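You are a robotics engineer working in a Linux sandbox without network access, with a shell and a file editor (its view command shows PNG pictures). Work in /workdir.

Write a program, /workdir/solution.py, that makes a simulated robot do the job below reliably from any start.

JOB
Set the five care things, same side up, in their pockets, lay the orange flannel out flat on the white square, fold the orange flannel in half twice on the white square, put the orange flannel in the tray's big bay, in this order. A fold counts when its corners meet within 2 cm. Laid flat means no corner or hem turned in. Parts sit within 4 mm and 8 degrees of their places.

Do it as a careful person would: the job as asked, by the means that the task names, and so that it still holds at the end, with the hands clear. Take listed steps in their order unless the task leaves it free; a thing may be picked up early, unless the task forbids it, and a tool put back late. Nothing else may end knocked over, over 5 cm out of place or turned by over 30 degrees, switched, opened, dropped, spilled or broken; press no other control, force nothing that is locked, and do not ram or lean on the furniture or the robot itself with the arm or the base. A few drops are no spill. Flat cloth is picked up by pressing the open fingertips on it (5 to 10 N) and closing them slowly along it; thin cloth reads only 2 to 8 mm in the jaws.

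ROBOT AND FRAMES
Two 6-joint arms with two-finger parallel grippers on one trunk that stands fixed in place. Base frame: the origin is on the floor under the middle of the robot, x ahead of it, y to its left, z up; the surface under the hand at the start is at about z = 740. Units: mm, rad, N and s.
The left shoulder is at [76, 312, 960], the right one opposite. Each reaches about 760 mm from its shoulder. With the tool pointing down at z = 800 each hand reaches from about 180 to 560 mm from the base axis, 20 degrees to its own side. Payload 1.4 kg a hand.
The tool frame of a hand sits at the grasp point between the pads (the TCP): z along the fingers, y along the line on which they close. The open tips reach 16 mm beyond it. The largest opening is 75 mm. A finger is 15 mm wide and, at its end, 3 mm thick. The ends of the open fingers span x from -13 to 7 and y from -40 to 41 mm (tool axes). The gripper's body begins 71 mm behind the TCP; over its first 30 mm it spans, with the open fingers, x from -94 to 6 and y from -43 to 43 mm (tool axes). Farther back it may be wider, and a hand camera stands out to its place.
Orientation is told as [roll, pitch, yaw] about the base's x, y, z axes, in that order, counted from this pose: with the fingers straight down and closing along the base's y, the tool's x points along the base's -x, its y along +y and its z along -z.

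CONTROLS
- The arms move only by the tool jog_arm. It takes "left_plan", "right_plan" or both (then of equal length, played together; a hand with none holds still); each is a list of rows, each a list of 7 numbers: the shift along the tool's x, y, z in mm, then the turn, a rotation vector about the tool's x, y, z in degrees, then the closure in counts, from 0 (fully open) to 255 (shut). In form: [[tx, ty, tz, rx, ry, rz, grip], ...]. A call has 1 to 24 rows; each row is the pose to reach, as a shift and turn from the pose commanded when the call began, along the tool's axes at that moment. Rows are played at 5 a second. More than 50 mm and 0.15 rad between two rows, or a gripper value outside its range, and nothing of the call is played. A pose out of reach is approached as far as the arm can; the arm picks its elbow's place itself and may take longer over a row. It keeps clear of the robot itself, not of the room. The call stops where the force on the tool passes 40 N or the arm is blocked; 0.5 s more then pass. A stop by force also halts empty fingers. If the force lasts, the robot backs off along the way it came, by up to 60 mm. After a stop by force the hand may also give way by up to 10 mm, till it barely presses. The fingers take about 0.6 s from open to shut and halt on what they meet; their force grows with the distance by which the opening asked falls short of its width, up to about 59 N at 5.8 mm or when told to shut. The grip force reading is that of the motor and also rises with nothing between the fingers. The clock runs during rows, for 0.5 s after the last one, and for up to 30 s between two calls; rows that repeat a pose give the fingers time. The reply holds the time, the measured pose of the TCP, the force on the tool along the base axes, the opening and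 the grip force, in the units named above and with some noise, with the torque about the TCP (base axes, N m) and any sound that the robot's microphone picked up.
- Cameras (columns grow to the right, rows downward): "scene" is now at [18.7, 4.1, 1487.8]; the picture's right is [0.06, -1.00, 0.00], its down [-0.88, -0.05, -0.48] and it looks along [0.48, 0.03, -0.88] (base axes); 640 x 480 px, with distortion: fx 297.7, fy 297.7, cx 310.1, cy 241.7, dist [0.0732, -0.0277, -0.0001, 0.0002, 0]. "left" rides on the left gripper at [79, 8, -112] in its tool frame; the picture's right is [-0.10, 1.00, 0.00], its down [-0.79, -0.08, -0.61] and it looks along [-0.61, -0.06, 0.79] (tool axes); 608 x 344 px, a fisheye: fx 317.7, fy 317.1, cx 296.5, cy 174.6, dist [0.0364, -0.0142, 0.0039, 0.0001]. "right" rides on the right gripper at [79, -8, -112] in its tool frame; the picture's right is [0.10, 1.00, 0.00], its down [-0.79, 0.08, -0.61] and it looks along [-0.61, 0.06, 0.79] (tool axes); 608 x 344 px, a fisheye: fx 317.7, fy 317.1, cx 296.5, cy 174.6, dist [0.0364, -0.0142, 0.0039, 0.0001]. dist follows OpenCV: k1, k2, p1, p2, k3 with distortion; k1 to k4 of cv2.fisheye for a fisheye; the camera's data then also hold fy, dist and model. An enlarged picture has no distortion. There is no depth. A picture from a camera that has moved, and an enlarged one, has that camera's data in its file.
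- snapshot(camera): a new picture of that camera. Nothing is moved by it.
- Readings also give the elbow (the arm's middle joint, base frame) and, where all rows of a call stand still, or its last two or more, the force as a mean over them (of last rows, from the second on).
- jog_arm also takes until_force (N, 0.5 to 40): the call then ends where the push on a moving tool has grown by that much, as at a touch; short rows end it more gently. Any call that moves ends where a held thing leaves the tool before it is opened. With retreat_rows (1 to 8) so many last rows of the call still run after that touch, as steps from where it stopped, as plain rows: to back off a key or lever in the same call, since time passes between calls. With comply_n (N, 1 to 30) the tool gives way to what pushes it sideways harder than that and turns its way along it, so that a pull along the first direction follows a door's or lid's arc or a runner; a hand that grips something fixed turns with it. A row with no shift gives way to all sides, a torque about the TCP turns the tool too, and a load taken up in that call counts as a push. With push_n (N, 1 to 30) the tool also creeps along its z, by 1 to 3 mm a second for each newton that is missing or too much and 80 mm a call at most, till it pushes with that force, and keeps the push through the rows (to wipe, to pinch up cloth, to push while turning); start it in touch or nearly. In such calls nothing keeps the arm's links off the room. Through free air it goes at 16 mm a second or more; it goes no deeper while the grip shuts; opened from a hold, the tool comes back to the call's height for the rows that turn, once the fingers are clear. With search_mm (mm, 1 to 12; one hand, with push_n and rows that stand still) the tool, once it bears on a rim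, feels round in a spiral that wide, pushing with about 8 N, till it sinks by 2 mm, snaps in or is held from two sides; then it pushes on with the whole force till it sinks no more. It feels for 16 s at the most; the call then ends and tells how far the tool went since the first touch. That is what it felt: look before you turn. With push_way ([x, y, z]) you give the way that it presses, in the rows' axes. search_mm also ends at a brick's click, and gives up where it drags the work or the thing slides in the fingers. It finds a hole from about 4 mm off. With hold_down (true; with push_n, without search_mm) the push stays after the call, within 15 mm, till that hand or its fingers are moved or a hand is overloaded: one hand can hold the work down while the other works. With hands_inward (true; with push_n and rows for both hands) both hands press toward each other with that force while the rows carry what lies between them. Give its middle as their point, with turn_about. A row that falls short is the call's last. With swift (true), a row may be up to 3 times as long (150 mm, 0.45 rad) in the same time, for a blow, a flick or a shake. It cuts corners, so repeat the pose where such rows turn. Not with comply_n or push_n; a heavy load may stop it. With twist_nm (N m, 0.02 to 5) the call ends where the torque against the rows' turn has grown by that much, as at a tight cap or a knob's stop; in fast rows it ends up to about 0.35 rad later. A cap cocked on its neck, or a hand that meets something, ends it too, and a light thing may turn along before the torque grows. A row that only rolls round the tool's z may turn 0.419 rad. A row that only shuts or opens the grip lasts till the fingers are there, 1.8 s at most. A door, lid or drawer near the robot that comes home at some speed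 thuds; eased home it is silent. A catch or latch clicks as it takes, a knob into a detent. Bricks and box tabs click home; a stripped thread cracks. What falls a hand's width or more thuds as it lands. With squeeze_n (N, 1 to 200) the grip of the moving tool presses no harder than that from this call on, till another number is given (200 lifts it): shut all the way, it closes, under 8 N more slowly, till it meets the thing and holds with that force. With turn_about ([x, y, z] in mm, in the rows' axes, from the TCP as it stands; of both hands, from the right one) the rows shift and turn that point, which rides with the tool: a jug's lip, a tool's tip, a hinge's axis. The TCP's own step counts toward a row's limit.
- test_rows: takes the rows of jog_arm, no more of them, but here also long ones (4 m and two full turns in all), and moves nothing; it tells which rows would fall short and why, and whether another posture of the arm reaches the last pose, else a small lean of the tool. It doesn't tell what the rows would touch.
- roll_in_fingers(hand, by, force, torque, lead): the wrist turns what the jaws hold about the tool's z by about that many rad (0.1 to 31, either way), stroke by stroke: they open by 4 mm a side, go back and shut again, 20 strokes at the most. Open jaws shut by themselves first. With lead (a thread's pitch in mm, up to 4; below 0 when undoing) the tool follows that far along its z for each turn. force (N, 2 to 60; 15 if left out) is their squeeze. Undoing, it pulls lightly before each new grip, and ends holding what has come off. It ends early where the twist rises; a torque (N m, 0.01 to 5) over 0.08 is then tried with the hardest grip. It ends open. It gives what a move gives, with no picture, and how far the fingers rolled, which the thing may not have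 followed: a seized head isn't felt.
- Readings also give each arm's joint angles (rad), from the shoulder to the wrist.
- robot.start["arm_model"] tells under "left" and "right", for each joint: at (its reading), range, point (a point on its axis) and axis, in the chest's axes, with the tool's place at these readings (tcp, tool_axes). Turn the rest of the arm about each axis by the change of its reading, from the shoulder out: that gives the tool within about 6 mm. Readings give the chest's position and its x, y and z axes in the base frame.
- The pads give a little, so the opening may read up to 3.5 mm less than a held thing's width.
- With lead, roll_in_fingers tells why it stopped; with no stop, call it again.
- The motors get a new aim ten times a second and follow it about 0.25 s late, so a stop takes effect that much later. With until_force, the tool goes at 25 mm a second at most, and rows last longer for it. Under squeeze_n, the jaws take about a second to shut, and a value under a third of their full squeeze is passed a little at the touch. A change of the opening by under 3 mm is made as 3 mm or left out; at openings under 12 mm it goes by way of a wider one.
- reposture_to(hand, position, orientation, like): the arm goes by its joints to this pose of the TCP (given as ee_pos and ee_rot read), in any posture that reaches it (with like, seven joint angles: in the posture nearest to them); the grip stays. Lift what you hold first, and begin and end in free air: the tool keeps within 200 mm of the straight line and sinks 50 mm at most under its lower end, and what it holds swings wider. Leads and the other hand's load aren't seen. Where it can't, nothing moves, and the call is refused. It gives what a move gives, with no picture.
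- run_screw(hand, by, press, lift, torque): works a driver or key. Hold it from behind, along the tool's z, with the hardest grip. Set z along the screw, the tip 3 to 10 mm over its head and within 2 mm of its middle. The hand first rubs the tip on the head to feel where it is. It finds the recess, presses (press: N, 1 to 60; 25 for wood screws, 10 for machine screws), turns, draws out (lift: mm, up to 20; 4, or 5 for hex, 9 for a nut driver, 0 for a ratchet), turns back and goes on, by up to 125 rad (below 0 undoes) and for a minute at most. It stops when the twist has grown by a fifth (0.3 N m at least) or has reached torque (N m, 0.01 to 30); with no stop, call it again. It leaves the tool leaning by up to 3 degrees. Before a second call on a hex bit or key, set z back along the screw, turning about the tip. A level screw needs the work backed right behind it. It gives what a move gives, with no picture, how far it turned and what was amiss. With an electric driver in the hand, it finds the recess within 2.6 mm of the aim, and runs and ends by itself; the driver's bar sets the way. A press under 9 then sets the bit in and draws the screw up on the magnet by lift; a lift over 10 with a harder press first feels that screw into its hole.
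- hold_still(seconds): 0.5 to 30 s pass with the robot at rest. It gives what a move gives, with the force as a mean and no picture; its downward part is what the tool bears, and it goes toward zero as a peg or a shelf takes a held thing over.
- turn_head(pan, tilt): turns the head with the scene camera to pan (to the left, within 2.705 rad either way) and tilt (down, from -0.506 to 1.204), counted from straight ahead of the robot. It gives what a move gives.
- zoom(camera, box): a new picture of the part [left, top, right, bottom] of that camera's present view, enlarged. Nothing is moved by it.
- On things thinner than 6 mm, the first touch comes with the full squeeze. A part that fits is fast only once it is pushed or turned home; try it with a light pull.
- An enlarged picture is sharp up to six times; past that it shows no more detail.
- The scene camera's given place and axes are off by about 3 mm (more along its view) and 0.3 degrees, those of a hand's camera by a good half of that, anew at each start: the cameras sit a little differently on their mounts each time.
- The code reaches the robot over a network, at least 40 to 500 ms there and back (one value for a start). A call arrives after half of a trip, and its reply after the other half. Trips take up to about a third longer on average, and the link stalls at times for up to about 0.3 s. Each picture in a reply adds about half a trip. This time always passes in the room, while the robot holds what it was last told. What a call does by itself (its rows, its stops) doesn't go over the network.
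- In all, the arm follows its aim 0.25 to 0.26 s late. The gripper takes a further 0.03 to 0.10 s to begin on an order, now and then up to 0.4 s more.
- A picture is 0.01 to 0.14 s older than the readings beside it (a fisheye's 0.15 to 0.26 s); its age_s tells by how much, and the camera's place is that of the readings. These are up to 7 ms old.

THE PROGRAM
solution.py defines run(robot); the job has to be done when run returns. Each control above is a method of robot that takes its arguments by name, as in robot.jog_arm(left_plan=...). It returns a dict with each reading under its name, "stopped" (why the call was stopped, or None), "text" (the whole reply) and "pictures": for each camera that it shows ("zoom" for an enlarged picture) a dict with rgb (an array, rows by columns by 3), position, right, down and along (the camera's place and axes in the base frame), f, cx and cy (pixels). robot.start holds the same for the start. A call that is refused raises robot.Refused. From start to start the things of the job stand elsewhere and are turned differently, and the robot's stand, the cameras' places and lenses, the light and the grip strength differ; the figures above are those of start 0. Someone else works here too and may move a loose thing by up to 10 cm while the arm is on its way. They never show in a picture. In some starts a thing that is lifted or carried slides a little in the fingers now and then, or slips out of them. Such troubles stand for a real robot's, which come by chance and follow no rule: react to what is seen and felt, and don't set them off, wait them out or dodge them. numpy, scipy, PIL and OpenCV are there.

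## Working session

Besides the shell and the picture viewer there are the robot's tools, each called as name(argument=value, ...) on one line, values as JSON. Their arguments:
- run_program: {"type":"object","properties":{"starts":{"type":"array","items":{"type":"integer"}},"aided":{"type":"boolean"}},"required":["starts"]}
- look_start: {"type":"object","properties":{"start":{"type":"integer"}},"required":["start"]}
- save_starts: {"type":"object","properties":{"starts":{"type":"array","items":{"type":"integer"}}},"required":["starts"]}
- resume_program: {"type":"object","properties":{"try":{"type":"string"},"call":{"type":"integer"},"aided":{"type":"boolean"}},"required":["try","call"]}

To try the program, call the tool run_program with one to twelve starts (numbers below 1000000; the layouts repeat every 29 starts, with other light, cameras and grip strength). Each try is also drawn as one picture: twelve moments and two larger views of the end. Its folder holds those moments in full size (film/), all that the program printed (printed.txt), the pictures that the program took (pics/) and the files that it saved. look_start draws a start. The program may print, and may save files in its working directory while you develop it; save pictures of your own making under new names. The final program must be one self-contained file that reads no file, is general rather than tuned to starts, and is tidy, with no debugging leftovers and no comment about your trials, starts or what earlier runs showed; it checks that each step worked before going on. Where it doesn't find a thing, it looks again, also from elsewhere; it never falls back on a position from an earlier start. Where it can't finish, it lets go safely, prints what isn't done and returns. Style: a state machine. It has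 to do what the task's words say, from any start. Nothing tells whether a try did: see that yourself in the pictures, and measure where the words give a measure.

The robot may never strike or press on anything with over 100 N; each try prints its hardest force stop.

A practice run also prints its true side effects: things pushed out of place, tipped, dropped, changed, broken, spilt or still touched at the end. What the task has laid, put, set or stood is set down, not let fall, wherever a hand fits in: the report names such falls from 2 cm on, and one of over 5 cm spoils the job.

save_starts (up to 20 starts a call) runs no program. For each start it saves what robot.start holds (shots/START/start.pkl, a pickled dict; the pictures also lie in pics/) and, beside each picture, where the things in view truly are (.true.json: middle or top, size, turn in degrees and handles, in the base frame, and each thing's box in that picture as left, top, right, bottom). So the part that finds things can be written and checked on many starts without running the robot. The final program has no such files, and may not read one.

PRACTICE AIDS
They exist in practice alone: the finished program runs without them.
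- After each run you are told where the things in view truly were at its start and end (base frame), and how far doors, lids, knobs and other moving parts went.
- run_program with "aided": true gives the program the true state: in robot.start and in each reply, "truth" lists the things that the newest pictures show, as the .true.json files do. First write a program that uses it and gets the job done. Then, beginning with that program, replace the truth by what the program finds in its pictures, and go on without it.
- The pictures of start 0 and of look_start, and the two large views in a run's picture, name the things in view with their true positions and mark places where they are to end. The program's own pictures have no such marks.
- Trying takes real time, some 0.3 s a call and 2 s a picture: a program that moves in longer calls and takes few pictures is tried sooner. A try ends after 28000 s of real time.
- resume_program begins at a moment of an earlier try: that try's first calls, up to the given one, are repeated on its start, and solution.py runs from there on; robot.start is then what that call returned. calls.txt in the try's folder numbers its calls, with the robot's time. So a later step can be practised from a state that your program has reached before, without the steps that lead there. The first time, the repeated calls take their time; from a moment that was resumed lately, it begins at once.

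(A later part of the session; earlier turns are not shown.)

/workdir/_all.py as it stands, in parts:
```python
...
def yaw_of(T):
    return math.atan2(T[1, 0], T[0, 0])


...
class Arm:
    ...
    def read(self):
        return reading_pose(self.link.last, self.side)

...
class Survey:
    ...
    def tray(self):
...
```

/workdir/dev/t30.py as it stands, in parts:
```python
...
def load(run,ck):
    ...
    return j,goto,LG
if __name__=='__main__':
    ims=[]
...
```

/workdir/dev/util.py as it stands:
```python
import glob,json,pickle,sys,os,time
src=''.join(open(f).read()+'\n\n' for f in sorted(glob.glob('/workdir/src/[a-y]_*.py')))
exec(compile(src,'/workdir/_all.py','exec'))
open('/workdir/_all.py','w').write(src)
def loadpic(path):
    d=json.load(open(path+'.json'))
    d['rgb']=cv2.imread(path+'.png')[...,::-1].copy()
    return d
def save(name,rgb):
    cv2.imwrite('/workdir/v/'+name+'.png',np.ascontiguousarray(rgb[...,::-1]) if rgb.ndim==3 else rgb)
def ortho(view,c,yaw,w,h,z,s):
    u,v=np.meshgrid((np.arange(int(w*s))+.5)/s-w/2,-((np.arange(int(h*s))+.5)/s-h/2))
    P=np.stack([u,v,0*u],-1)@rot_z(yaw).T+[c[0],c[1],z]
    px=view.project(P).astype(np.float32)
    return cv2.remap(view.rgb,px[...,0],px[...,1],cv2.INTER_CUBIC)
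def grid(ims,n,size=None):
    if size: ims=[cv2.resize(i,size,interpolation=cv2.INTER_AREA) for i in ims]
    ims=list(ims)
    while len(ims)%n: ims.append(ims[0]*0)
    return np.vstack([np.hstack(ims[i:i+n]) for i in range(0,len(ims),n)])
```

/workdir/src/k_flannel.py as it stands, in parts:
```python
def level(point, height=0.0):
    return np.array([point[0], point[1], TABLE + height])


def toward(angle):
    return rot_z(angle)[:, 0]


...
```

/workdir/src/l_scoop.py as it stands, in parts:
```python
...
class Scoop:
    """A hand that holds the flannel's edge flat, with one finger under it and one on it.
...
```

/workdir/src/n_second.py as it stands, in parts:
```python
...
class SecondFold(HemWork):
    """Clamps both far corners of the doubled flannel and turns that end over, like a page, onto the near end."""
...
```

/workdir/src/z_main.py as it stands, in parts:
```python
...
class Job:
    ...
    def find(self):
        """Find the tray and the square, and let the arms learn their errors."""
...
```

```bash
cd /workdir && cat src/m_folder.py src/k_flannel.py
```

```text
class ClothWork:
    """What all steps with the flannel have in common."""

    def __init__(self, hands, head):
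        self.hands, self.head, self.table = hands, head, hands.table
        self.left, self.right = hands.arms
        square = self.table.square
        yaw, middle = wrap(yaw_of(square), math.pi / 2), square[:3, 3]
        self.place = flat_pose(*(middle[:2] + np.clip([380, 130] - middle[:2], -14, 14)), yaw)

    def look(self):
        """The flannel from above."""
        rough = Flannel(self.head.overview(), 4.0)
        low, high = rough.outline.min(0) - 25, rough.outline.max(0) + 25
        flannel = Flannel(self.head.close_up([level([x, y]) for x in (low[0], high[0]) for y in (low[1], high[1])]))
        note('flannel', flannel.corners[:, :2].round(), [round(flannel.slack(p)) for p in ([0,1],[1,2],[2,3],[3,0],[0,2],[1,3])], round(flannel.area ** 0.5), true_cloth())  #D
        return flannel

    def clear(self, arm, tool):
        return hand_is_clear(self.table, arm, tool)

    def overhang(self, flannel):
        """How far the flannel sticks out of the square."""
        return np.abs(apply(inverse(self.table.square), flannel.corners)[:, :2]).max() - SQUARE_OUTER / 2

    def carry(self, stations, step, rest):
        """Take the held flannel through the stations, each a pose for every hand that holds it."""
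        stopped = self.hands.together({arm: [station[arm] for station in stations] for arm in stations[0]}, step, rest)
        for arm in stations[0]:
            if not 1.0 < arm.opening < 12:
                raise Trouble(f"the flannel is not in the {arm.side} hand")
        if stopped:
            raise Trouble(stopped)

    def make_up_lag(self, station, ease=False):
        """Make up for what the hands have stayed behind the last station; with ease, they come to bear on nothing."""
        misses = {arm: apply(tool, TIP) - arm.tip for arm, tool in station.items()}
        note('held', *misses.values())  #D
        if ease:
            misses = {arm: np.array([*miss[:2], abs(miss[2]) + 1.5]) for arm, miss in misses.items()}
        play(self.hands.link, {arm: ([arm.within_limits(shifted(arm.aim, miss * s)) for s in (0.5, 1, 1, 1)], None)
                               for arm, miss in misses.items()})

    def let_go(self, *arms):
        """Open the jaws without pressing the lower finger down, and draw the fingers out along themselves."""
        steps = ((8, 4, 0), (14, 8, 0), (20, 11, 0), (22, 13, 0), (22, 13, 0), (22, 12, 7), (22, 10, 14), (22, 8, 22), (22, 8, 32), (22, 20, 42))
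        for _ in range(3):
            plans = {arm: ([arm.within_limits(shifted(arm.aim, UP * rise - arm.aim[:3, 2] * back)) for _, rise, back in steps],
                           [counts(max(gap, arm.opening)) for gap, _, _ in steps]) for arm in arms}
            if not play(self.hands.link, plans):
                break

    def give_up(self):
        """Set down whatever the hands hold and take them away."""
        holding = [arm for arm in self.hands.arms if arm.grip > 250 and arm.opening > 1.0]
        drops = {arm: max(0.0, min(arm.tip[2] - TABLE - 14, self.table.clearance(apply(arm.tool, hand_points(5)), "cloth") - 10))
                 for arm in holding}
        if holding:
            play(self.hands.link, {arm: ([arm.within_limits(shifted(arm.aim, -UP * drop * s)) for s in np.linspace(0.1, 1, 10)], None)
                                   for arm, drop in drops.items()})
        low = [arm for arm in self.hands.arms if arm.tip[2] < TABLE + 40 or arm in holding]
        if low:
            self.let_go(*low)

    def stroke(self, arm, start, end, other=None):
        """The plainest way to draw the flannel from one point to another with the fingertips, clear of the other
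        hand's stroke; None if there is none."""
        options = itertools.product((0, 0.4, -0.4, 0.9, -0.9, 1.4, -1.4), np.arange(-0.3, 0.8, 0.1))
        for roll, tilt in sorted(options, key=lambda option: abs(option[0]) / 3 + abs(option[1])):
            yaw = arm.bearing((start + end) / 2) + roll
            if all(self.clear(arm, fingertips(point, height, yaw, tilt)) for point in (start, end) for height in (0, 50)):
                drag = Drag(arm, fingertips(start, 0, yaw, tilt), end - start, 5.0)
                if other is None or min(hands_apart(shifted(drag.tool, drag.shift * s), shifted(other.tool, other.shift * s))
                                        for s in (0, 1)) > 50:
                    return drag
        return None

    def swings(self, arm, points, turn):
        """The ways in which a hand can draw the flannel through the points while it turns with it, the plainest first."""
        shares = np.linspace(-0.5, 0.5, len(points))
        options = itertools.product(np.arange(-1.0, 1.1, 0.25), np.arange(0, 0.85, 0.1))
        for roll, tilt in sorted(options, key=lambda option: abs(option[0]) / 4 + option[1]):
            yaws = arm.bearing(points.mean(0)) + roll + 0.8 * turn * shares
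            tools = [fingertips(point, 0, yaw, tilt) for point, yaw in zip(points, yaws)]
            if all(self.clear(arm, tool) for tool in [*tools, shifted(tools[0], UP * 50), shifted(tools[-1], UP * 50)]):
                yield tools

    def swing_plan(self, holds, middle, place, turn, stretch):
        """For each hand the poses that turn the flannel, held at two points, and take its middle to the place; or None."""
        ways = []
        for arm, hold in zip(self.hands.arms, holds):
            points = [middle + (place - middle) * s + rot_z(turn * s) @ (hold - middle + unit(hold - middle) * stretch * s)
                      for s in np.linspace(0, 1, 6)]
            ways.append([(rank, tools, np.array([arm_line(arm, tool) for tool in tools]))
                         for rank, tools in enumerate(self.swings(arm, np.array(points), turn))])
        for (i, first, one), (k, second, other) in sorted(itertools.product(*ways), key=lambda pair: pair[0][0] + pair[1][0]):
            if np.linalg.norm(one[:, None] - other[:, :, None], axis=-1).min() > 98 and min(map(hands_apart, first, second)) > 42:
                note('swing', i, k, first[0][2, 2], second[0][2, 2], place)  #D
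                return {self.left: first, self.right: second}
        return None

    def swing(self, holds, middle, places, turn, stretch):
        """Press on the flannel with the fingertips of both hands and draw it round, to the first place that they reach."""
        ways = next(filter(None, (self.swing_plan(holds, middle, place, turn, stretch) for place in places)), None)
        if ways is None:
            raise Trouble("the flannel is out of reach")
        self.left.grip = self.right.grip = counts(5)
        self.draw_along(ways, 5)

    def draw_along(self, ways, force):
        """Press the fingertips on the flannel and take them through these poses."""
        push = self.hands.press({arm: way[0] for arm, way in ways.items()}, force, 12)
        self.hands.together({arm: [shifted(tool, UP * (arm.tip[2] - TABLE)) for tool in way[1:]] for arm, way in ways.items()}, 8, 3, **push)
        self.hands.lift_off(ways, 55)


class Spreader(ClothWork):
    """Lays the flannel out flat on the square."""

    def on_its_place(self, flannel, spare):
        """Whether it lies fairly straight and well on the square, give or take some spare."""
        return (self.overhang(flannel) < spare - 3 and np.linalg.norm(flannel.middle - self.place[:3, 3]) < 24 + spare
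                and abs(flannel.turn - yaw_of(self.place)) < 0.12 + spare / 200)

    def strokes(self, starts, ends):
        """Strokes of the right and the left hand, to be made together; None if they can't be."""
        first = self.stroke(self.right, starts[0], ends[0])
        second = first and self.stroke(self.left, starts[1], ends[1], first)
        return second and [first, second]

    def shortfalls(self, flannel):
        """How far out each corner has to go to reach its place."""
        return ((apply(self.place, Flannel.CORNERS * Flannel.SIDE) - flannel.corners) * flannel.outward).sum(1)

    def draw_to_place(self, flannel):
        """Draw a corner at either side toward its place on the square: those that have to lead."""
        starts, need = flannel.corners - flannel.outward * 24, self.shortfalls(flannel)
        ends = apply(self.place, Flannel.CORNERS * (Flannel.SIDE - 24 * math.sqrt(2)))
        right, left = need[:2].argmax(), 2 + need[2:].argmax()
        drags = self.strokes(starts[[right, left]], ends[[right, left]])
        single = drags or self.stroke(self.right, starts[right], ends[right]) or self.stroke(self.left, starts[left], ends[left])
        note('spread', right, left, drags is not None)  #D
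        if not single:
            raise Trouble("the flannel is out of reach")
        self.hands.draw(drags or [single], 4)

    def stretch(self, flannel):
        """Draw apart the two corners between which there is most slack. At the right side there is room for one hand only."""
        corners = flannel.corners
        for pair in sorted(([0, 2], [1, 3], [0, 1], [3, 2], [0, 3], [1, 2]), key=flannel.slack, reverse=True):
            starts = (corners - flannel.outward * 18)[pair]
            way = unit(corners[pair[1]] - corners[pair[0]]) * (flannel.slack(pair) + 13)
            if pair == [0, 1]:
                options = ([self.stroke(self.right, starts[i], starts[i] + way * (1.6 * i - 0.8))]
                           for i in np.argsort(-self.shortfalls(flannel)[:2]))
            else:
                options = (self.strokes(starts, starts + np.outer([-share, 1 - share], way)) for share in (0.5, 0.1, 0.9))
            for drags in options:
                if drags and drags[0]:
                    note('stretch', pair, flannel.slack(pair))  #D
                    return self.hands.draw(drags, 4)
        raise Trouble("the flannel is out of reach")


class FirstFold(ClothWork):
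    """Lifts the flannel by both ends of its middle line and lays it down doubled, the crease toward the robot."""

    PINCH_FORCE, HANG = 10, 145.0
    TOW = ((175, 122), (145, 105), (118, 93), (90, 78), (60, 57), (30, 32), (0, 6))

    def __init__(self, hands, head):
        super().__init__(hands, head)
        middle = self.table.square[:3, 3]
        self.crease = level([np.clip(330, middle[0] - 120, middle[0]), self.place[1, 3]])
        self.floor = {arm: 0.0 for arm in hands.arms}

    def pinch(self, tools):
        """Press the open fingertips on the flannel at these poses, close them together and lift a little."""
        for arm, tool in tools.items():
            self.hands.press({arm: tool}, self.PINCH_FORCE)
            self.floor[arm] = arm.tip[2] - TABLE
        for _ in range(4):
            rows = 1 + int(max(arm.opening - 7 for arm in tools) / 3.8)
            grips = {arm: list(np.linspace(counts(arm.opening), counts(7), max(1, rows) + 1)[1:]) for arm in tools}
            stopped = play(self.hands.link, {arm: ([arm.aim] * len(grips[arm]), grips[arm]) for arm in tools}, squeeze_n=200)
            note('pinched', *[arm.opening for arm in tools], stopped)  #D
            if not stopped:
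                break
            for arm in tools:
                arm.play([arm.aim] * 4, [counts(arm.opening)] * 4, push_n=self.PINCH_FORCE, push_way=arm.down())
        for arm in tools:
            arm.shut()
        self.hands.lift_off(tools, 25)

    def unpinch(self, *arms):
        """Set the ridge down again and smooth it out by opening the fingers on it."""
        self.hands.together({arm: [shifted(arm.tool, UP * (TABLE + self.floor[arm] + 2 - arm.tip[2]))] for arm in arms}, 8, 1)
        for arm in arms:
            arm.play([arm.aim] * 5, push_n=self.PINCH_FORCE, push_way=arm.down())
        play(self.hands.link, {arm: ([arm.aim] * 12, list(np.linspace(255, counts(60), 12))) for arm in arms})
        self.hands.lift_off(arms, 55)

    def side_corners(self, arm, near, far):
        """Where the hand's camera sees the two corners at its side of the flannel; None for one that doesn't show."""
        flannel, along = Flannel(arm.picture()), unit(far - near)
        seen = [flannel.corner(corner, sense * along + across(along) * arm.sign, 36) for corner, sense in ((near, -1), (far, 1))]
        note('corners', arm.side, [c is not None and (c - k)[:2].round(1).tolist() for c, k in zip(seen, (near, far))])  #D
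        return seen

    def unevenness(self, arm, near, far):
        """By how much the flannel's far half is longer than the near one, at the hand that has pinched it up."""
        way = unit(far - near)
        seen = self.side_corners(arm, near + way * 22, far - way * 22)
        lengths = [104.0 if corner is None else abs((corner - arm.tip) @ way) for corner in seen]
        note('uneven', lengths[1] - lengths[0], lengths, arm.opening)  #D
        return lengths[1] - lengths[0]

    def holding(self, arm, point, height, yaw, tilt, lean=0.0):
        """A hand's pose on the ridge. It leans as told, or by more if its reach demands that."""
        tools = [fingertips(point, height + self.floor[arm], yaw, tilt, lean + math.copysign(more, lean))
                 for more in np.arange(0, 0.6, 0.04)]
        return next((tool for tool in tools if arm.comfortable(tool)), tools[0])

    def double(self, tilts, yaw):
        """Lift the pinched ridge till the halves hang together, and tow them down so that it becomes the crease.
        tilts: each hand's at the first and at the last; the hands head along the ridge."""
        tips = np.array([level(arm.tip) for arm in tilts])
        middle, span = tips.mean(0), np.linalg.norm(tips[0] - tips[1]) * 1.025
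        crease, trailing, last_yaw = self.crease, self.place[:3, 0], yaw_of(self.place) + math.pi / 2
        top = crease + trailing * self.TOW[0][0]

        def station(point, height, share, lean):
            heading = yaw + (last_yaw - yaw) * share
            return {arm: self.holding(arm, point + toward(heading) * arm.sign * span / 2, height, heading,
                                      first + (last - first) * share, -lean) for arm, (first, last) in tilts.items()}

        self.carry([station(middle, self.HANG, 0, 0)], 14, 1)
        note('hang', *[arm.opening for arm in tilts])  #D
        self.carry([station(middle + (top - middle) * s, self.HANG, s, 0.25 * s) for s in np.linspace(0.2, 1, 5)], 14, 4)
        self.carry([station(crease + trailing * run, height, 1, 0.55 - 0.3 * run / self.TOW[0][0]) for run, height in self.TOW], 10, 2)
        for _ in range(3):
            if not play(self.hands.link, {arm: ([arm.aim] * 6, [counts(gap) for gap in (8, 15, 22, 30, 30, 30)]) for arm in tilts}):
                break
        self.hands.together({arm: [shifted(arm.tool, UP * 52 - trailing * 20)] for arm in tilts}, 10)

    def fold(self, flannel, gape, tolerance, trims):
        """trims: how far beyond the middle each hand pinches; they are corrected after an uneven pinch."""
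        left, right, corners = self.left, self.right, flannel.corners
        yaw = angle_of(corners[2:].sum(0) - corners[:2].sum(0))
        sides = {right: corners[[0, 1]], left: corners[[3, 2]]}
        insets = {arm: toward(yaw) * inset - across(toward(yaw)) * trims[arm.side] for arm, inset in ((right, 15), (left, -19))}
        end = sides[right].mean(0) + insets[right]
        tilts = {right: (right.least_tilt([end, level(end, 135)], yaw, least=0.25) or 0.6, 0.25), left: (-0.1, 0.0)}

        def tools(height):
            return {arm: fingertips(sides[arm].mean(0) + insets[arm], height, yaw, tilts[arm][0]) for arm in sides}

        left.grip = right.grip = counts(gape)
        self.hands.travel(tools(55), 4)
        for arm in sides:
            near, far = self.side_corners(arm, *sides[arm])
            if near is None or far is None:
                raise Trouble("the flannel is not where it was")
            sides[arm] = np.array([near, far])
        self.pinch(tools(0))
        uneven = {arm: self.unevenness(arm, *sides[arm]) for arm in sides}
        if any(not 1.0 < arm.opening < 3.6 or abs(uneven[arm]) > tolerance for arm in sides):
            for arm in sides:
                trims[arm.side] += np.clip(uneven[arm] / 6, -3, 3)
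            self.unpinch(left, right)
            raise Trouble("the flannel was not pinched up evenly")
        self.double(tilts, angle_of(left.tip - right.tip))
def level(point, height=0.0):
    return np.array([point[0], point[1], TABLE + height])


def toward(angle):
    return rot_z(angle)[:, 0]


def angle_of(way):
    return math.atan2(way[1], way[0])


def across(way):
    """The level direction to the left of this one."""
    return np.cross(UP, way)


def enclosed(polygons):
    following = np.roll(polygons, -1, -2)
    return 0.5 * (polygons[..., 0] * following[..., 1] - polygons[..., 1] * following[..., 0]).sum(-1)


class Flannel:
    """The flannel as one picture shows it.

    outline: its edge, laid on the table, and pixels: where that shows;
    corners: the four that span most of it, near right, far right, far left and near left."""

    SIDE = 252.0
    CORNERS = np.array([[-1, -1, 0], [1, -1, 0], [1, 1, 0], [-1, 1, 0]]) / 2

    def __init__(self, view, height=1.5):
        self.view, mask = view, cloth_mask(view)
        contours = cv2.findContours(cv2.morphologyEx(mask, cv2.MORPH_OPEN, np.ones((3, 3))), cv2.RETR_EXTERNAL, cv2.CHAIN_APPROX_NONE)[0]
        contours = sorted((c[:, 0].astype(float) for c in contours if len(c) > 50), key=len, reverse=True)
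        if not contours:
            raise Missing("the flannel is not to be seen")
        colours = tints(view)
        grey = np.uint8((colours[..., 1] < -0.13) & (colours[..., 2] < 0) & (mask == 0)) * 255
        hidden = cv2.morphologyEx(grey, cv2.MORPH_OPEN, np.ones((7, 7))) | getattr(view, "hidden", 0)
        pixels = np.vstack(contours)
        self.seen = view.inside(pixels, 3) & (sample(cv2.dilate(hidden, np.ones((9, 9))), pixels) == 0)
        self.points = view.on_plane(pixels, TABLE + height) - UP * height
        self.outline, self.pixels = self.points[:len(contours[0])], contours[0]
        self.area = abs(enclosed(self.outline))
        self.corners = self.widest_corners()
        self.middle = self.corners.mean(0)

    def widest_corners(self):
        hull = cv2.approxPolyDP(cv2.convexHull(np.float32(self.outline[:, :2])), 0.8, True)[:, 0].astype(float)
        if len(hull) < 4:
            raise Missing("the flannel is not to be seen")
        quads = hull[np.array(list(itertools.combinations(range(len(hull)), 4)))]
        quad = quads[np.abs(enclosed(quads)).argmax()]
        quad = quad if enclosed(quad) > 0 else quad[::-1]
        quad = max((np.roll(quad, i, 0) for i in range(4)), key=lambda q: (q * self.CORNERS[:, :2]).sum())
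        return np.array([level(corner) for corner in quad])

    def corner(self, near, outward, reach=30.0):
        """The corner near a point that sticks out in the given direction; None if it doesn't show."""
        close = np.linalg.norm(self.points - near, axis=1) < reach
        best = np.where(close, self.points @ outward, -np.inf).argmax()
        found = close[best] and self.seen[best] and np.linalg.norm(self.points[best] - near) < reach - 3
        return self.points[best] if found else None

    def reach_from(self, point, way):
        """Where a line from the point along the way meets the outline."""
        offsets = self.outline - point
        near = np.abs(offsets @ across(way)) < 8
        if not near.any():
            raise Trouble("the flannel is not where it was")
        return point + way * (offsets[near] @ way).max()

    @property
    def outward(self):
        """For each corner, the way in which it points."""
        corners = self.corners
        return np.array([unit(unit(corners[i] - corners[i - 1]) + unit(corners[i] - corners[i - 3])) for i in range(4)])

    @property
    def along(self):
        """The way from its near side to its far side."""
        return unit(self.corners[1:3].sum(0) - self.corners[[0, 3]].sum(0))

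    @property
    def turn(self):
        offsets = self.corners - self.middle
        return math.atan2(np.cross(self.CORNERS, offsets)[:, 2].sum(), (self.CORNERS * offsets).sum())

    def slack(self, pair):
        """By how much two corners lie nearer to each other than those of the flat flannel."""
        return np.linalg.norm(np.diff(self.CORNERS[pair], axis=0)) * self.SIDE - np.linalg.norm(np.diff(self.corners[pair], axis=0))

    def is_flat(self, slack):
        """Whether it lies spread out, short of its full size by no more than the slack."""
        pairs = itertools.combinations(range(4), 2)
        return max(self.slack(list(pair)) for pair in pairs) < slack and self.area > (self.SIDE - slack) ** 2

    def is_folded(self, times):
        """Whether it has the size of the flannel folded in half so many times, with the corners on each other."""
        sides = np.linalg.norm(self.corners - np.roll(self.corners, 1, 0), axis=1)
        sides = np.sort(sides) / self.SIDE * [2, 2, times, times]
        return 0.72 < sides.min() and sides.max() < 1.17
```

```bash
cd /workdir && cat src/z_main.py src/f_scene.py; cat dev/t21.py; ls runs/160_start123 shots | head -80; nproc
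```

```text
class Stuck(Exception):
    """The job can't be finished."""


class Job:
    """The state machine. Each state is a method that gives the next state, or None at the end."""

    STEPS = ("set the care things in their pockets", "lay the flannel out flat", "fold the flannel once",
             "fold the flannel again", "put the flannel in the bay", "put the tray back")
    VIEWS = ((0.0, 1.1), (0.25, 1.0), (-0.25, 1.0), (0.0, 0.9), (0.1, 1.15), (-0.1, 1.05))

    def __init__(self, robot):
        self.link = Link(robot)
        self.head, self.hands = Head(self.link), Hands(self.link, None)
        self.table = self.survey = self.step = self.flannel = self.tray_before = None
        self.done, self.counts, self.drawn, self.retry = 0, collections.Counter(), np.zeros(3), self.find
        self.trims = {"left": -2.5, "right": -0.5}

    def count(self, what, limit, complaint):
        """Count one more try at something; gives the number of earlier ones."""
        self.counts[what] += 1
        if self.counts[what] > limit:
            raise Stuck(complaint)
        return self.counts[what] - 1

    def run(self, state=None):
        state = state or self.find
        while state:
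            note('STATE', state.__name__, self.link.last['time_s'])  #D
            stage(self, state)  #D
            try:
                state = state()
            except (Trouble, self.link.robot.Refused) as trouble:
                note('TROUBLE', trouble)  #D
                print(f"Trouble: {trouble}.")
                state = self.look_elsewhere if isinstance(trouble, Missing) else self.recover
            except Stuck as reason:
                note('STUCK', reason)  #D
                print(f"Not done: {'; '.join(self.STEPS[self.done:])} ({reason}).")
                state = self.stop

    def recover(self):
        """Let go of the flannel after trouble, and take up the work from a new look."""
        self.count("trouble", 25, "there was too much trouble")
        if self.table:
            ClothWork(self.hands, self.head).give_up()
        return self.retry

    def stop(self):
        with contextlib.suppress(Trouble, self.link.robot.Refused):
            if self.table:
                ClothWork(self.hands, self.head).give_up()
            self.hands.park()

    def look_elsewhere(self):
        """Turn the head another way, for something that is not to be seen."""
        self.recover()
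        view = self.VIEWS[self.count("view", len(self.VIEWS), "something is not to be found")]
        self.hands.park()
        self.head.turn(*view, self.table and self.table.square)
        return self.retry

    def find(self):
        """Find the tray and the square, and let the arms learn their errors."""
        self.hands.park()
        self.table = self.hands.table = Table(*self.head.find_fixtures())
        self.survey = Survey(self.head, self.table)
        self.survey.all()
        for arm in self.hands.arms:
            self.hands.calibrate(arm)
        self.retry = self.look
        return self.plan

    def look(self):
        self.hands.park()
        self.survey.all()
        if self.tray_before is not None:
            self.drawn += self.table.tray[:3, 3] - self.tray_before[:3, 3]
            self.tray_before = None
        return self.plan

    def plan(self):
        """Choose the next move with the care things or the tray."""
        self.count("plan", 36, "the care things do not get into their pockets")
        planner, right = Planner(self.table, self.hands.arms), self.hands.right
        things = sorted((thing for thing in self.table.things if not thing.pocket), key=lambda thing: KINDS.index(thing.kind.upright))
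        if not things and len(self.table.things) < sum(len(kind.pockets) for kind in KINDS):
            raise Missing("a care thing is not to be seen")
        self.step = None
        if self.table.bay_empty and not Stower.reaches_bay(self.table, right):
            self.step = planner.draw_tray(lambda after: Stower.reaches_bay(after.table, right, 25))
        elif not things and (not self.table.bay_empty or Stower.reaches_bay(planner.with_tray_moved(-self.drawn).table, right, 25)):
            self.step = planner.tray_back(-self.drawn)
        self.step = self.step or planner.next_step(things)
        if self.step:
            self.hands.park(*[arm for arm in self.hands.arms if arm is not self.step.arm])
            return self.carry if isinstance(self.step, Leg) else self.drag
        if things:
            self.count("no way", 2, "a care thing is out of reach")
            return self.look
        self.done = max(self.done, 1)
        return self.examine if self.table.bay_empty else self.finish

    def carry(self):
        leg = self.step
        note('LEG', leg.thing.kind.name, leg.arm.side, leg.grasps[0].tilt, leg.grasps[0].across, leg.pocket, leg.thing.T[:2, 3], leg.goal[:2, 3], leg.cost)  #D
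        porter = Porter(self.hands, leg)
        try:
            porter.run()
        except Trouble as trouble:
            note('TROUBLE', trouble)  #D
            print(f"Trouble: {trouble}.")
            if porter.hold is None:
                self.table.mishaps.append((porter.origin[:2, 3], leg.headings[0]))
            porter.give_up()
        return self.look

    def drag(self):
        drag, table = self.step, self.table
        note('DRAG', drag.thing and drag.thing.kind.name, drag.on_top, drag.arm.side, drag.tool[:3, 3], drag.tool[:3, 2], drag.shift, drag.outcome[:2, 3])  #D
        if drag.thing:
            table.mishaps.append((drag.thing.T[:2, 3], None))
            drag.thing.sure = False
        else:
            self.tray_before = table.tray
        if drag.on_top:
            self.hands.draw([drag], 5)
        else:
            self.hands.shove(drag)
        if drag.thing:
            drag.thing.T = drag.outcome
        else:
            table.move_tray(drag.outcome)
        return self.look

    def examine(self):
        """Look at the flannel, check by its shape how far it has got, and choose the next step."""
        self.retry = self.examine
        self.hands.park()
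        flannel = self.flannel = ClothWork(self.hands, self.head).look()
        if self.done >= 4 and self.table.on_tray(flannel.middle):
            return self.check_bay
        if self.done >= 3 and flannel.is_folded(2):
            self.done = 4
            return self.stow
        if self.done >= 2 and flannel.is_folded(1):
            self.done = 3
            return self.fold_again
        if self.done >= 3 and flannel.area < 0.7 * flannel.SIDE ** 2:
            self.done = 2
            raise Stuck("the folds have come out of shape")
        self.done = 1
        return self.spread

    def spread(self):
        spare = 8 * (self.count("spread", 20, "the flannel does not come to lie flat") >= 4)
        spreader = Spreader(self.hands, self.head)
        if not spreader.on_its_place(self.flannel, spare):
            spreader.draw_to_place(self.flannel)
        elif not self.flannel.is_flat(8):
            spreader.stretch(self.flannel)
        else:
            self.done = 2
            return self.fold_once
        return self.examine

    def fold_once(self):
        tries = self.count("fold", 8, "the flannel is not pinched up evenly")
        FirstFold(self.hands, self.head).fold(self.flannel, (40, 44, 37, 48)[tries % 4], 11 + tries, self.trims)
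        return self.examine

    def fold_again(self):
        folder = SecondFold(self.hands, self.head)
        if folder.lies_ready(self.flannel, 6 * self.counts["turn"]):
            folder.fold(self.flannel, self.count("fold again", 8, "the flannel's corners are not caught"))
        else:
            self.count("turn", 6, "the flannel can't be turned")
            folder.turn_strip(self.flannel)
        return self.examine

    def stow(self):
        self.survey.tray()
        stower = Stower(self.hands, self.head)
        if stower.lies_ready(self.flannel, 0.08 * self.counts["draw"]):
            stower.stow(self.flannel, self.count("stow", 7, "the folded flannel is not caught"))
        else:
            self.count("draw", 4, "the folded flannel can't be drawn within reach")
            stower.draw_near(self.flannel)
        return self.examine

    def check_bay(self):
        """Check that the flannel lies within the bay's walls; then have a last look at everything."""
        self.survey.tray()
        stower = Stower(self.hands, self.head)
        shift = stower.out_of_bay(self.flannel)
        note('out of bay', shift)  #D
        if np.linalg.norm(shift) > 6:
            self.count("nudge", 3, "the flannel sticks out of the bay")
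            stower.nudge(self.flannel, shift)
            return self.examine
        self.done, self.table.bay_empty, self.retry = 5, False, self.look
        return self.look

    def finish(self):
        if np.linalg.norm(self.drawn) > 45:
            raise Stuck("no hand gets at the tray")
        print("The job is done.")


def run(robot):
    Job(robot).run()
def table_colour(view, otherwise=None):
    """The log colour of the blue table in a picture, if it shows enough of it."""
    colours = np.log(view.rgb[::3, ::3].reshape(-1, 3) + 4.0)
    blue = colours[(colours[:, 2] - colours[:, 0] > 0.25) & (colours[:, 1] > 3.4)]
    return np.median(blue, 0) if len(blue) > 1500 or otherwise is None else otherwise


def tints(view):
    """Red against green, blue against green and brightness, as logs, less those of the table."""
    if not hasattr(view, "tints"):
        c = np.log(cv2.GaussianBlur(view.rgb.astype(np.float32), (0, 0), 0.7) + 4) - np.float32(view.table)
        view.tints = np.dstack([c[..., 0] - c[..., 1], c[..., 2] - c[..., 1], c[..., 1]])
    return view.tints


def likeness(colours, tint, spread=(0.08, 0.09, 0.3)):
    """How near colours are to a range of tints, given by its two ends."""
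    first, last = np.float32(tint) / np.float32(spread)
    off, span = colours / np.float32(spread) - first, last - first
    off = off - np.clip(off @ span / (span @ span), 0, 1)[..., None] * span
    return np.exp(-0.5 * (off ** 2).sum(-1))


def cloth_mask(view, grow=0):
    """Where the flannel shows: what is orange, and the pale sheen of the ridges within that."""
    colours = tints(view)
    warmth = colours[..., 0] - colours[..., 1]
    mask = np.uint8((colours[..., 0] > 0.6) & (colours[..., 1] < -0.68) & (warmth > 1.32)) * 255
    mask |= cv2.morphologyEx(mask, cv2.MORPH_CLOSE, np.ones((21, 21))) * (warmth > 0.8)
    return cv2.dilate(mask, np.ones((2 * grow + 1,) * 2))


def ground_grid(low, high, z, step):
    x, y = np.meshgrid(np.arange(low[0], high[0], step), np.arange(low[1], high[1], step), indexing="ij")
    return np.dstack([x, y, np.full_like(x, z)])


def from_above(view, image, grid):
    """What an image of the view shows at the points of a grid; nought where they are out of sight."""
    pixels = view.project(grid)
    seen = view.inside(pixels, 0) & ((grid - view.T[:3, 3]) @ view.T[:3, 2] > 0)
    values = sample(image, pixels)
    values[~seen] = 0
    return values


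def best_places(image, grid, size, corner, yaws, count, band=(-np.inf, -1.0), ring=(3.0, 11.0)):
    """Where a rounded rectangle is best filled (in a band of distances from its outline) and ringed by nothing."""
    step = grid[1, 0, 0] - grid[0, 0, 0]
    half = step * math.ceil((math.hypot(*size[:2]) / 2 + ring[1]) / step)
    patch = ground_grid((-half, -half), (half + step / 2, half + step / 2), 0, step)
    scores = []
    for yaw in yaws:
        d = plan_distance(patch @ rot_z(yaw), size, corner)
        inner, outer = (d > band[0]) & (d < band[1]), (d > ring[0]) & (d < ring[1])
        kernel = np.float32(inner / inner.sum() - 0.8 * outer / outer.sum())
        scores.append(cv2.filter2D(image, -1, kernel, borderType=cv2.BORDER_CONSTANT))
    score, turn, places = np.max(scores, 0), np.argmax(scores, 0), []
    for _ in range(count):
        i = np.unravel_index(score.argmax(), score.shape)
        places.append((float(score[i]), grid[i][0], grid[i][1], yaws[turn[i]]))
        score[np.linalg.norm(grid - grid[i], axis=-1) < max(size[:2]) * 0.6] = -1
    return places


def likely_places(view, kind, low, high, count, base=0.0, step=2.0):
    """Poses within a region at which the picture has the colour and shape of the kind's top."""
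    grid = ground_grid(low, high, TABLE + base + kind.height - 2, step)
    image = likeness(from_above(view, tints(view), grid), kind.tint)
    yaws = [0.0] if kind.round else np.arange(0, math.pi, math.pi / 24)
    return [flat_pose(x, y, yaw, TABLE + base)
            for score, x, y, yaw in best_places(image, grid, kind.size - 3, kind.corner - 1.5, yaws, count) if score > 0.06]


def fit_thing(view, kind, guess, spread=(6, 6, 0.01, 1e-4, 1e-4, 0.15), reach=5.0, above=-1.0, axes=np.eye(3)):
    """Fit a thing's pose to a picture; gives the pose and how well it matches (0 to 1).
    spread: how far it may be off the guess, along and about the given axes."""
    scale = view.f[0] / np.linalg.norm(guess[:3, 3] - view.T[:3, 3])
    reaches = [max(1.0, scale * reach * share) for share in (1, 0.7, 0.5, 0.3, 0.2, 0.12, 0.1)]
    views = [(view, lambda thing, camera: kind.edges(thing, camera, above), getattr(view, "hidden", None))]
    middle = apply(guess, [0, 0, kind.grip])
    x, _, share, count = fit_edges(views, lambda x, i: (nudged(guess, x, middle), view.T), np.zeros(6),
                                   lambda x: (x.reshape(2, 3) @ axes).ravel() / spread, reaches)
    T = nudged(guess, x, middle)
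    top = ground_grid((-0.3, -0.3), (0.31, 0.31), 1, 0.1).reshape(-1, 3) * kind.size
    colour = np.median(from_above(view, tints(view), apply(T, top)), 0)
    shade = 1.5 if view.model == "fisheye" else 0.45
    tint = min(1.0, 2 * float(likeness(colour, kind.tint, (0.13, 0.13, shade))))
    return T, share * tint * min(1.0, count / 25)


class Head:
    """The scene camera."""

    TABLE_LOW, TABLE_HIGH = (190.0, -720.0), (900.0, 720.0)

    def __init__(self, link):
        self.link, self.error, self.wide = link, np.eye(4), None

    def turn(self, pan, tilt, square=None):
        """Look another way; a square that was found before keeps the places that are known from then good."""
        self.link.call("turn_head", pan=pan, tilt=tilt)
        if square is not None:
            self.overview()
            seen, share, _ = self.find_square()
            if share > 0.45:
                self.error = square @ inverse(seen) @ self.error

    def overview(self):
        self.wide = View(self.link.call("snapshot", camera="scene")["pictures"]["scene"])
        self.wide.T = self.error @ self.wide.T
        self.wide.table = table_colour(self.wide)
        return self.wide

    def close_up(self, points):
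        """An enlarged picture that shows all these points."""
        pixels = self.wide.project(np.asarray(points, float))
        low, high = pixels.min(0), pixels.max(0)
        half = min(79, math.ceil(max(14, *((high - low) / [8, 6] + 1)))) * np.array([4, 3])
        middle = np.clip((low + high) / 2, half, [640, 480] - half).round()
        box = [int(v) for v in (*(middle - half), *(middle + half))]
        view = View(self.link.call("zoom", camera="scene", box=box)["pictures"]["zoom"])
        view.T, view.table = self.error @ view.T, self.wide.table
        return view

    def close_up_of(self, T, size, margin=20):
        return self.close_up(apply(T, [[x * (size[0] / 2 + margin), y * (size[1] / 2 + margin), 10]
                                       for x in (-1, 1) for y in (-1, 1)]))

    def guess_tray(self):
        grid = ground_grid(self.TABLE_LOW, self.TABLE_HIGH, TABLE + 14, 5.0)
        image = likeness(from_above(self.wide, tints(self.wide), grid), TRAY_TINT, (0.09, 0.12, 0.5))
        _, x, y, yaw = best_places(image, grid, TRAY_SIZE, 8, np.radians(np.arange(0, 180, 3.0)), 1, ring=(5, 25))[0]
        return flat_pose(x, y, yaw)

    def guess_square(self):
        grid = ground_grid(self.TABLE_LOW, self.TABLE_HIGH, TABLE, 4.0)
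        bright = cv2.morphologyEx(np.log(self.wide.rgb.min(2) + np.float32(4)), cv2.MORPH_TOPHAT, np.ones((7, 7)))
        image = np.minimum(from_above(self.wide, bright, grid), 0.5)
        size = (SQUARE_OUTER, SQUARE_OUTER)
        _, x, y, yaw = best_places(image, grid, size, 0, np.radians(np.arange(-45, 45, 2.5)), 1, (-9, 2), (8, 16))[0]
        return flat_pose(x, y, yaw)

    @staticmethod
    def fit_flat(view, model, guess, reaches=(16, 12, 8, 6, 4, 3, 2, 1.5, 1), hidden=None):
        start = np.array([guess[0, 3], guess[1, 3], yaw_of(guess)])
        x, _, share, _ = fit_edges([(view, model, hidden)], lambda x, i: (flat_pose(*x), view.T), start,
                                   lambda x: (x - start) / [20, 20, 0.2], reaches)
        return flat_pose(*x), share

    def find_tray(self):
        """The tray's pose, how well it matches, and the picture it was fitted in."""
        guess = self.guess_tray()
        view = self.close_up_of(guess, TRAY_SIZE, 30)
        fits = [self.fit_flat(view, tray_edges, guess @ pose(rot_z(turn), [0, 0, 0])) for turn in (0, math.pi)]
        return (*max(fits, key=lambda fit: fit[1]), view)

    def tape_edges(self, square, _):
        """The tape's edges, but for those behind the robot's own platform."""
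        return TAPE[apply(square, TAPE.points)[:, 0] > self.TABLE_LOW[0] + 5]

    def find_square(self):
        guess = self.guess_square()
        view = self.close_up_of(guess, (SQUARE_OUTER, SQUARE_OUTER), 30)
        view.hidden = cloth_mask(view, 3)
        fits = [self.fit_flat(view, self.tape_edges, shifted(guess, [x, 0, 0]), (6, 4, 3, 2, 1.5, 1), view.hidden)
                for x in (0, -7, 7, -14, 14, -21, 21)]
        return (*max(fits, key=lambda fit: fit[1]), view)

    def find_fixtures(self):
        """The poses of the tray and of the square. Their known sizes correct the camera's tilt and height."""
        self.overview()
        tray, tray_share, tray_view = self.find_tray()
        square, square_share, square_view = self.find_square()
        note('fixtures', tray[:2, 3], tray_share, square[:2, 3], math.degrees(yaw_of(square)), square_share)  #D
        if tray_share < 0.45 or square_share < 0.45:
            raise Missing("the tray or the square is not to be seen")
        views = [(tray_view, tray_edges, None), (square_view, self.tape_edges, square_view.hidden)]
        start = np.array([*tray[:2, 3], yaw_of(tray), *square[:2, 3], yaw_of(square), 0, 0, 0])
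        pivot = (tray[:3, 3] + square[:3, 3]) / 2

        def camera_error(x):
            return nudged(np.eye(4), [0, 0, x[6], x[7], x[8], 0], pivot)

        x = fit_edges(views, lambda x, i: (flat_pose(*x[3 * i:3 * i + 3]), camera_error(x) @ views[i][0].T), start,
                      lambda x: (x - start) / [10, 10, 0.1, 10, 10, 0.1, 4, 0.005, 0.005], (2, 1.5, 1, 1))[0]
        self.error = camera_error(x) @ self.error
        note('camera', x[:2], x[3:5], math.degrees(x[5]), x[6], np.degrees(x[7:]))  #D
        return flat_pose(*x[:3]), flat_pose(*x[3:6])
exec(open('/workdir/dev/data.py').read())
import sys,time
def note(*a): pass
for n in eval(sys.argv[1]):
    t0=time.process_time(); st,t=shot(n); tb=true_table(t); A=fake_arms(st); R=A[1]
    ok=Stower.reaches_bay(tb,R)
    out=[n,apply(tb.tray,BAY_CENTRE)[:2].round(),round(math.degrees(yaw_of(tb.tray))),ok]
    if not ok:
        d=Planner(tb,A).draw_tray(lambda after:Stower.reaches_bay(after.table,R,25))
        out+=[d and (d.arm.side,(d.outcome-tb.tray)[:2,3].round())]
        if d: tb.tray=d.outcome
    tb.things=[Thing(kind, tb.pocket_pose(pocket), pocket) for kind in KINDS for pocket in kind.pockets]
    T=sorted(Stower.tows(tb,R,11),key=lambda t:t[0])
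    if T: c,tow=T[0]; out+=[len(T),round(c,2),round(math.degrees(angle_of(tow[0][:3,2]))),''.join('%x'%round(10*math.asin(-t[2,2])) for t in tow)]
    print(*out,round(time.process_time()-t0))
runs/160_start123:
calls.txt
ck_fold_again.pkl
ck_fold_once.pkl
ck_spread.pkl
film
film.png
log.pkl
notes.txt
pics
printed.txt
solution.py

shots:
0
1
10
11
12
13
14
15
16
17
18
19
2
20
21
22
23
24
25
26
27
28
3
4
5
6
7
8
9
2
```

```bash
cd /workdir/dev && cat data.py | head -60; cat > t31.py <<'E'
exec(open('/workdir/dev/t30.py').read().split("if __name__")[0])
import time
j,goto,LG=load('160_start123','160_start123/ck_fold_again.pkl')
f=SecondFold(j.hands,j.head); tb=j.table
print(tb.tray[:3,3],math.degrees(yaw_of(tb.tray)),tb.square[:3,3])
for t in tb.things: print(t.kind.name,t.T[:3,3].round(),t.kind.size)
for x in (500,485,470):
  for y in range(-10,200,15):
    t0=time.time()
    s=Scoop.find(tb,f.right,level([x,y]),toward(math.pi/2),[0]); s2=Scoop.find(tb,f.right,level([x,y]),toward(math.pi/2))
    print(x,y,s and s.dip, s2 and (s2.dip,round(s2.heading-1.571,2)),round(time.time()-t0,1))
E
python3 t31.py; grep -n "flannel\|swing" ../runs/160_start123/notes.txt | cut -c1-260 | tail -20
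```

```text
exec(open('/workdir/dev/util.py').read())
def shot(n):
    st=pickle.load(open(f'/workdir/shots/{n}/start.pkl','rb'))
    t=json.load(open(glob.glob(f'/workdir/shots/{n}/pics/*scene.true.json')[0]))['things']
    return st,t
def tr(t,key): return [x for x in t if key in x['name'] and 'goal' not in x['name'] and ('bay' not in x['name'] or key=='bay')]
def runlog(run):
    d=glob.glob(f'/workdir/runs/{run}/')[0]
    st,LOG,extra=pickle.load(open(d+'log.pkl','rb'))
    fs=sorted(glob.glob(d+'pics/*.png'),key=lambda f:int(os.path.basename(f).split('_')[0]))
    fs=[f for f in fs if not os.path.basename(f).startswith('000_')]
    n=sum(len(r.get('pictures') or {}) for _,_,r in LOG); fs=fs[len(fs)-n:]
    out=[];k=0;last=st
    for name,args,rec in LOG:
        if 'left_ee_pos' in rec: last=rec
        for c,p in (rec.get('pictures') or {}).items():
            p=dict(p); p['rgb']=cv2.imread(fs[k])[...,::-1].copy(); k+=1
            out.append(dict(cam=c,args=args,pic=p,truth=rec.get('truth'),last=last,file=fs[k-1]))
    return st,out
KEY={'tin':TIN,'jar':JAR,'brush':BRUSH,'eraser':ERASER}
class FakeRobot:
    def __init__(s,st): s.start=st
def true_table(t):
    x=tr(t,'tray')[0]; tb=Table(flat_pose(*x['centre'][:2],math.radians(x['yaw'])),flat_pose(*tr(t,'square')[0]['top'][:2],0))
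    for k,kind in KEY.items():
        for x in tr(t,k): tb.things.append(Thing(kind,flat_pose(*x['centre'][:2],math.radians(x['yaw']))))
    c=np.array(tr(t,'orange')[0]['own_corners'],np.float32)[:,:2]; (cx,cy),(w,h),a=cv2.minAreaRect(c.copy())
    tb.cloth=(flat_pose(cx,cy,math.radians(a)),(w+6,h+6,18))
    return tb
def fake_arms(st):
    link=Link(FakeRobot(st)); return [Arm(link,'left'),Arm(link,'right')]
class Replay:
    """a link that hands out the pictures of a run"""
    def __init__(s,pics): s.pics=list(pics)
    def call(s,name,**k):
        p=s.pics.pop(0); return {'pictures':{p['cam']:p['pic']}}
def note(*a): print(*[np.round(x,2) if isinstance(x,(float,np.ndarray)) else x for x in a])
def draw(v,edges,im=None,c=(255,0,0)):
    im=v.rgb.copy() if im is None else im
    for p in v.project(edges.points): cv2.circle(im,(int(p[0]*8),int(p[1]*8)),6,c,-1,cv2.LINE_AA,3)
    return im
[ 422.67134977 -209.13716197  740.        ] 88.3667171443251 [392.13983882 130.63165966 740.        ]
crepe eraser [358. -73. 749.] [34. 50. 28.]
wax tin [ 355. -141.  749.] [54. 54. 26.]
wax tin [ 495. -146.  749.] [54. 54. 26.]
welt brush [465. -77. 749.] [ 36. 112.  37.]
cream jar [ 424. -141.  749.] [43. 43. 48.]
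500 -10 None None 0.0
500 5 None None 0.0
500 20 None None 0.0
500 35 None None 0.0
500 50 None (0.72, -0.1) 0.0
500 65 None (0.72, -0.1) 0.0
500 80 0.53 (0.53, -0.0) 0.0
500 95 None (0.53, -0.1) 0.0
500 110 0.38 (0.38, -0.0) 0.0
500 125 None (0.38, -0.1) 0.0
500 140 None (0.38, -0.1) 0.0
500 155 None (0.33, -0.1) 0.0
500 170 None (0.33, -0.2) 0.0
500 185 None (0.33, -0.3) 0.0
485 -10 None None 0.0
485 5 None None 0.0
485 20 None None 0.0
485 35 None None 0.0
485 50 0.72 (0.72, -0.0) 0.0
485 65 0.72 (0.72, -0.0) 0.0
485 80 0.53 (0.53, -0.0) 0.0
485 95 0.53 (0.53, -0.0) 0.0
485 110 0.38 (0.38, -0.0) 0.0
485 125 0.38 (0.38, -0.0) 0.0
485 140 0.38 (0.38, -0.0) 0.0
485 155 None (0.33, -0.1) 0.0
485 170 None (0.33, -0.1) 0.0
485 185 None (0.33, -0.2) 0.0
470 -10 None None 0.0
470 5 None None 0.0
470 20 None None 0.0
470 35 None None 0.0
470 50 0.72 (0.72, -0.0) 0.0
470 65 0.72 (0.72, -0.0) 0.0
470 80 0.53 (0.53, -0.0) 0.0
470 95 0.53 (0.53, -0.0) 0.0
470 110 0.38 (0.38, -0.0) 0.0
470 125 0.38 (0.38, -0.0) 0.0
470 140 0.38 (0.38, -0.0) 0.0
470 155 0.33 (0.33, -0.0) 0.0
470 170 0.33 (0.33, -0.0) 0.0
470 185 None (0.33, -0.1) 0.0
178:[163] flannel [[445.0, 51.0], [578.0, -17.0], [630.0, 223.0], [491.0, 285.0]] [103, 7, 99, 13, 103, 42] 186 
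186:[177] flannel [[270.0, 20.0], [524.0, 20.0], [506.0, 273.0], [259.0, 261.0]] [-2, -2, 5, 11, 11, -2] 248 
193:[190] flannel [[270.0, 17.0], [524.0, 19.0], [509.0, 275.0], [259.0, 261.0]] [-2, -5, 2, 8, 4, -2] 249 
201:[204] flannel [[271.0, 14.0], [524.0, 20.0], [509.0, 275.0], [258.0, 265.0]] [-2, -3, 1, 1, 3, -5] 250 
218:[230] flannel [[317.0, 4.0], [441.0, -0.0], [438.0, 255.0], [312.0, 262.0]] [128, -3, 126, -6, 78, 64] 177 
221:[230] swing 1 21 -1.0 -0.96 [392.0, 85.63, 740.0]
225:[245] flannel [[267.0, 33.0], [518.0, 17.0], [532.0, 141.0], [276.0, 158.0]] [1, 128, -4, 127, 71, 77] 179 
227:[245] swing 7 10 -1.0 -0.98 [392.0, 85.63, 740.0]
231:[259] flannel [[268.0, 31.0], [518.0, 19.0], [529.0, 142.0], [275.0, 156.0]] [1, 128, -3, 126, 72, 77] 179 
233:[259] swing 8 10 -1.0 -0.98 [392.0, 85.63, 740.0]
237:[273] flannel [[268.0, 29.0], [517.0, 19.0], [527.0, 143.0], [274.0, 155.0]] [3, 127, -1, 126, 73, 78] 179 
239:[273] swing 9 10 -1.0 -0.98 [392.0, 85.63, 740.0]
243:[287] flannel [[267.0, 28.0], [517.0, 19.0], [529.0, 142.0], [272.0, 153.0]] [2, 128, -5, 127, 71, 77] 179 
245:[287] swing 9 10 -1.0 -0.98 [392.0, 85.63, 740.0]
249:[301] flannel [[264.0, 29.0], [519.0, 21.0], [527.0, 144.0], [272.0, 153.0]] [-3, 128, -3, 128, 70, 77] 179 
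251:[301] swing 9 10 -1.0 -0.98 [392.0, 85.63, 740.0]
255:[315] flannel [[264.0, 29.0], [518.0, 20.0], [526.0, 145.0], [272.0, 153.0]] [-2, 128, -2, 128, 70, 77] 179 
257:[315] STUCK the flannel can't be turned
```

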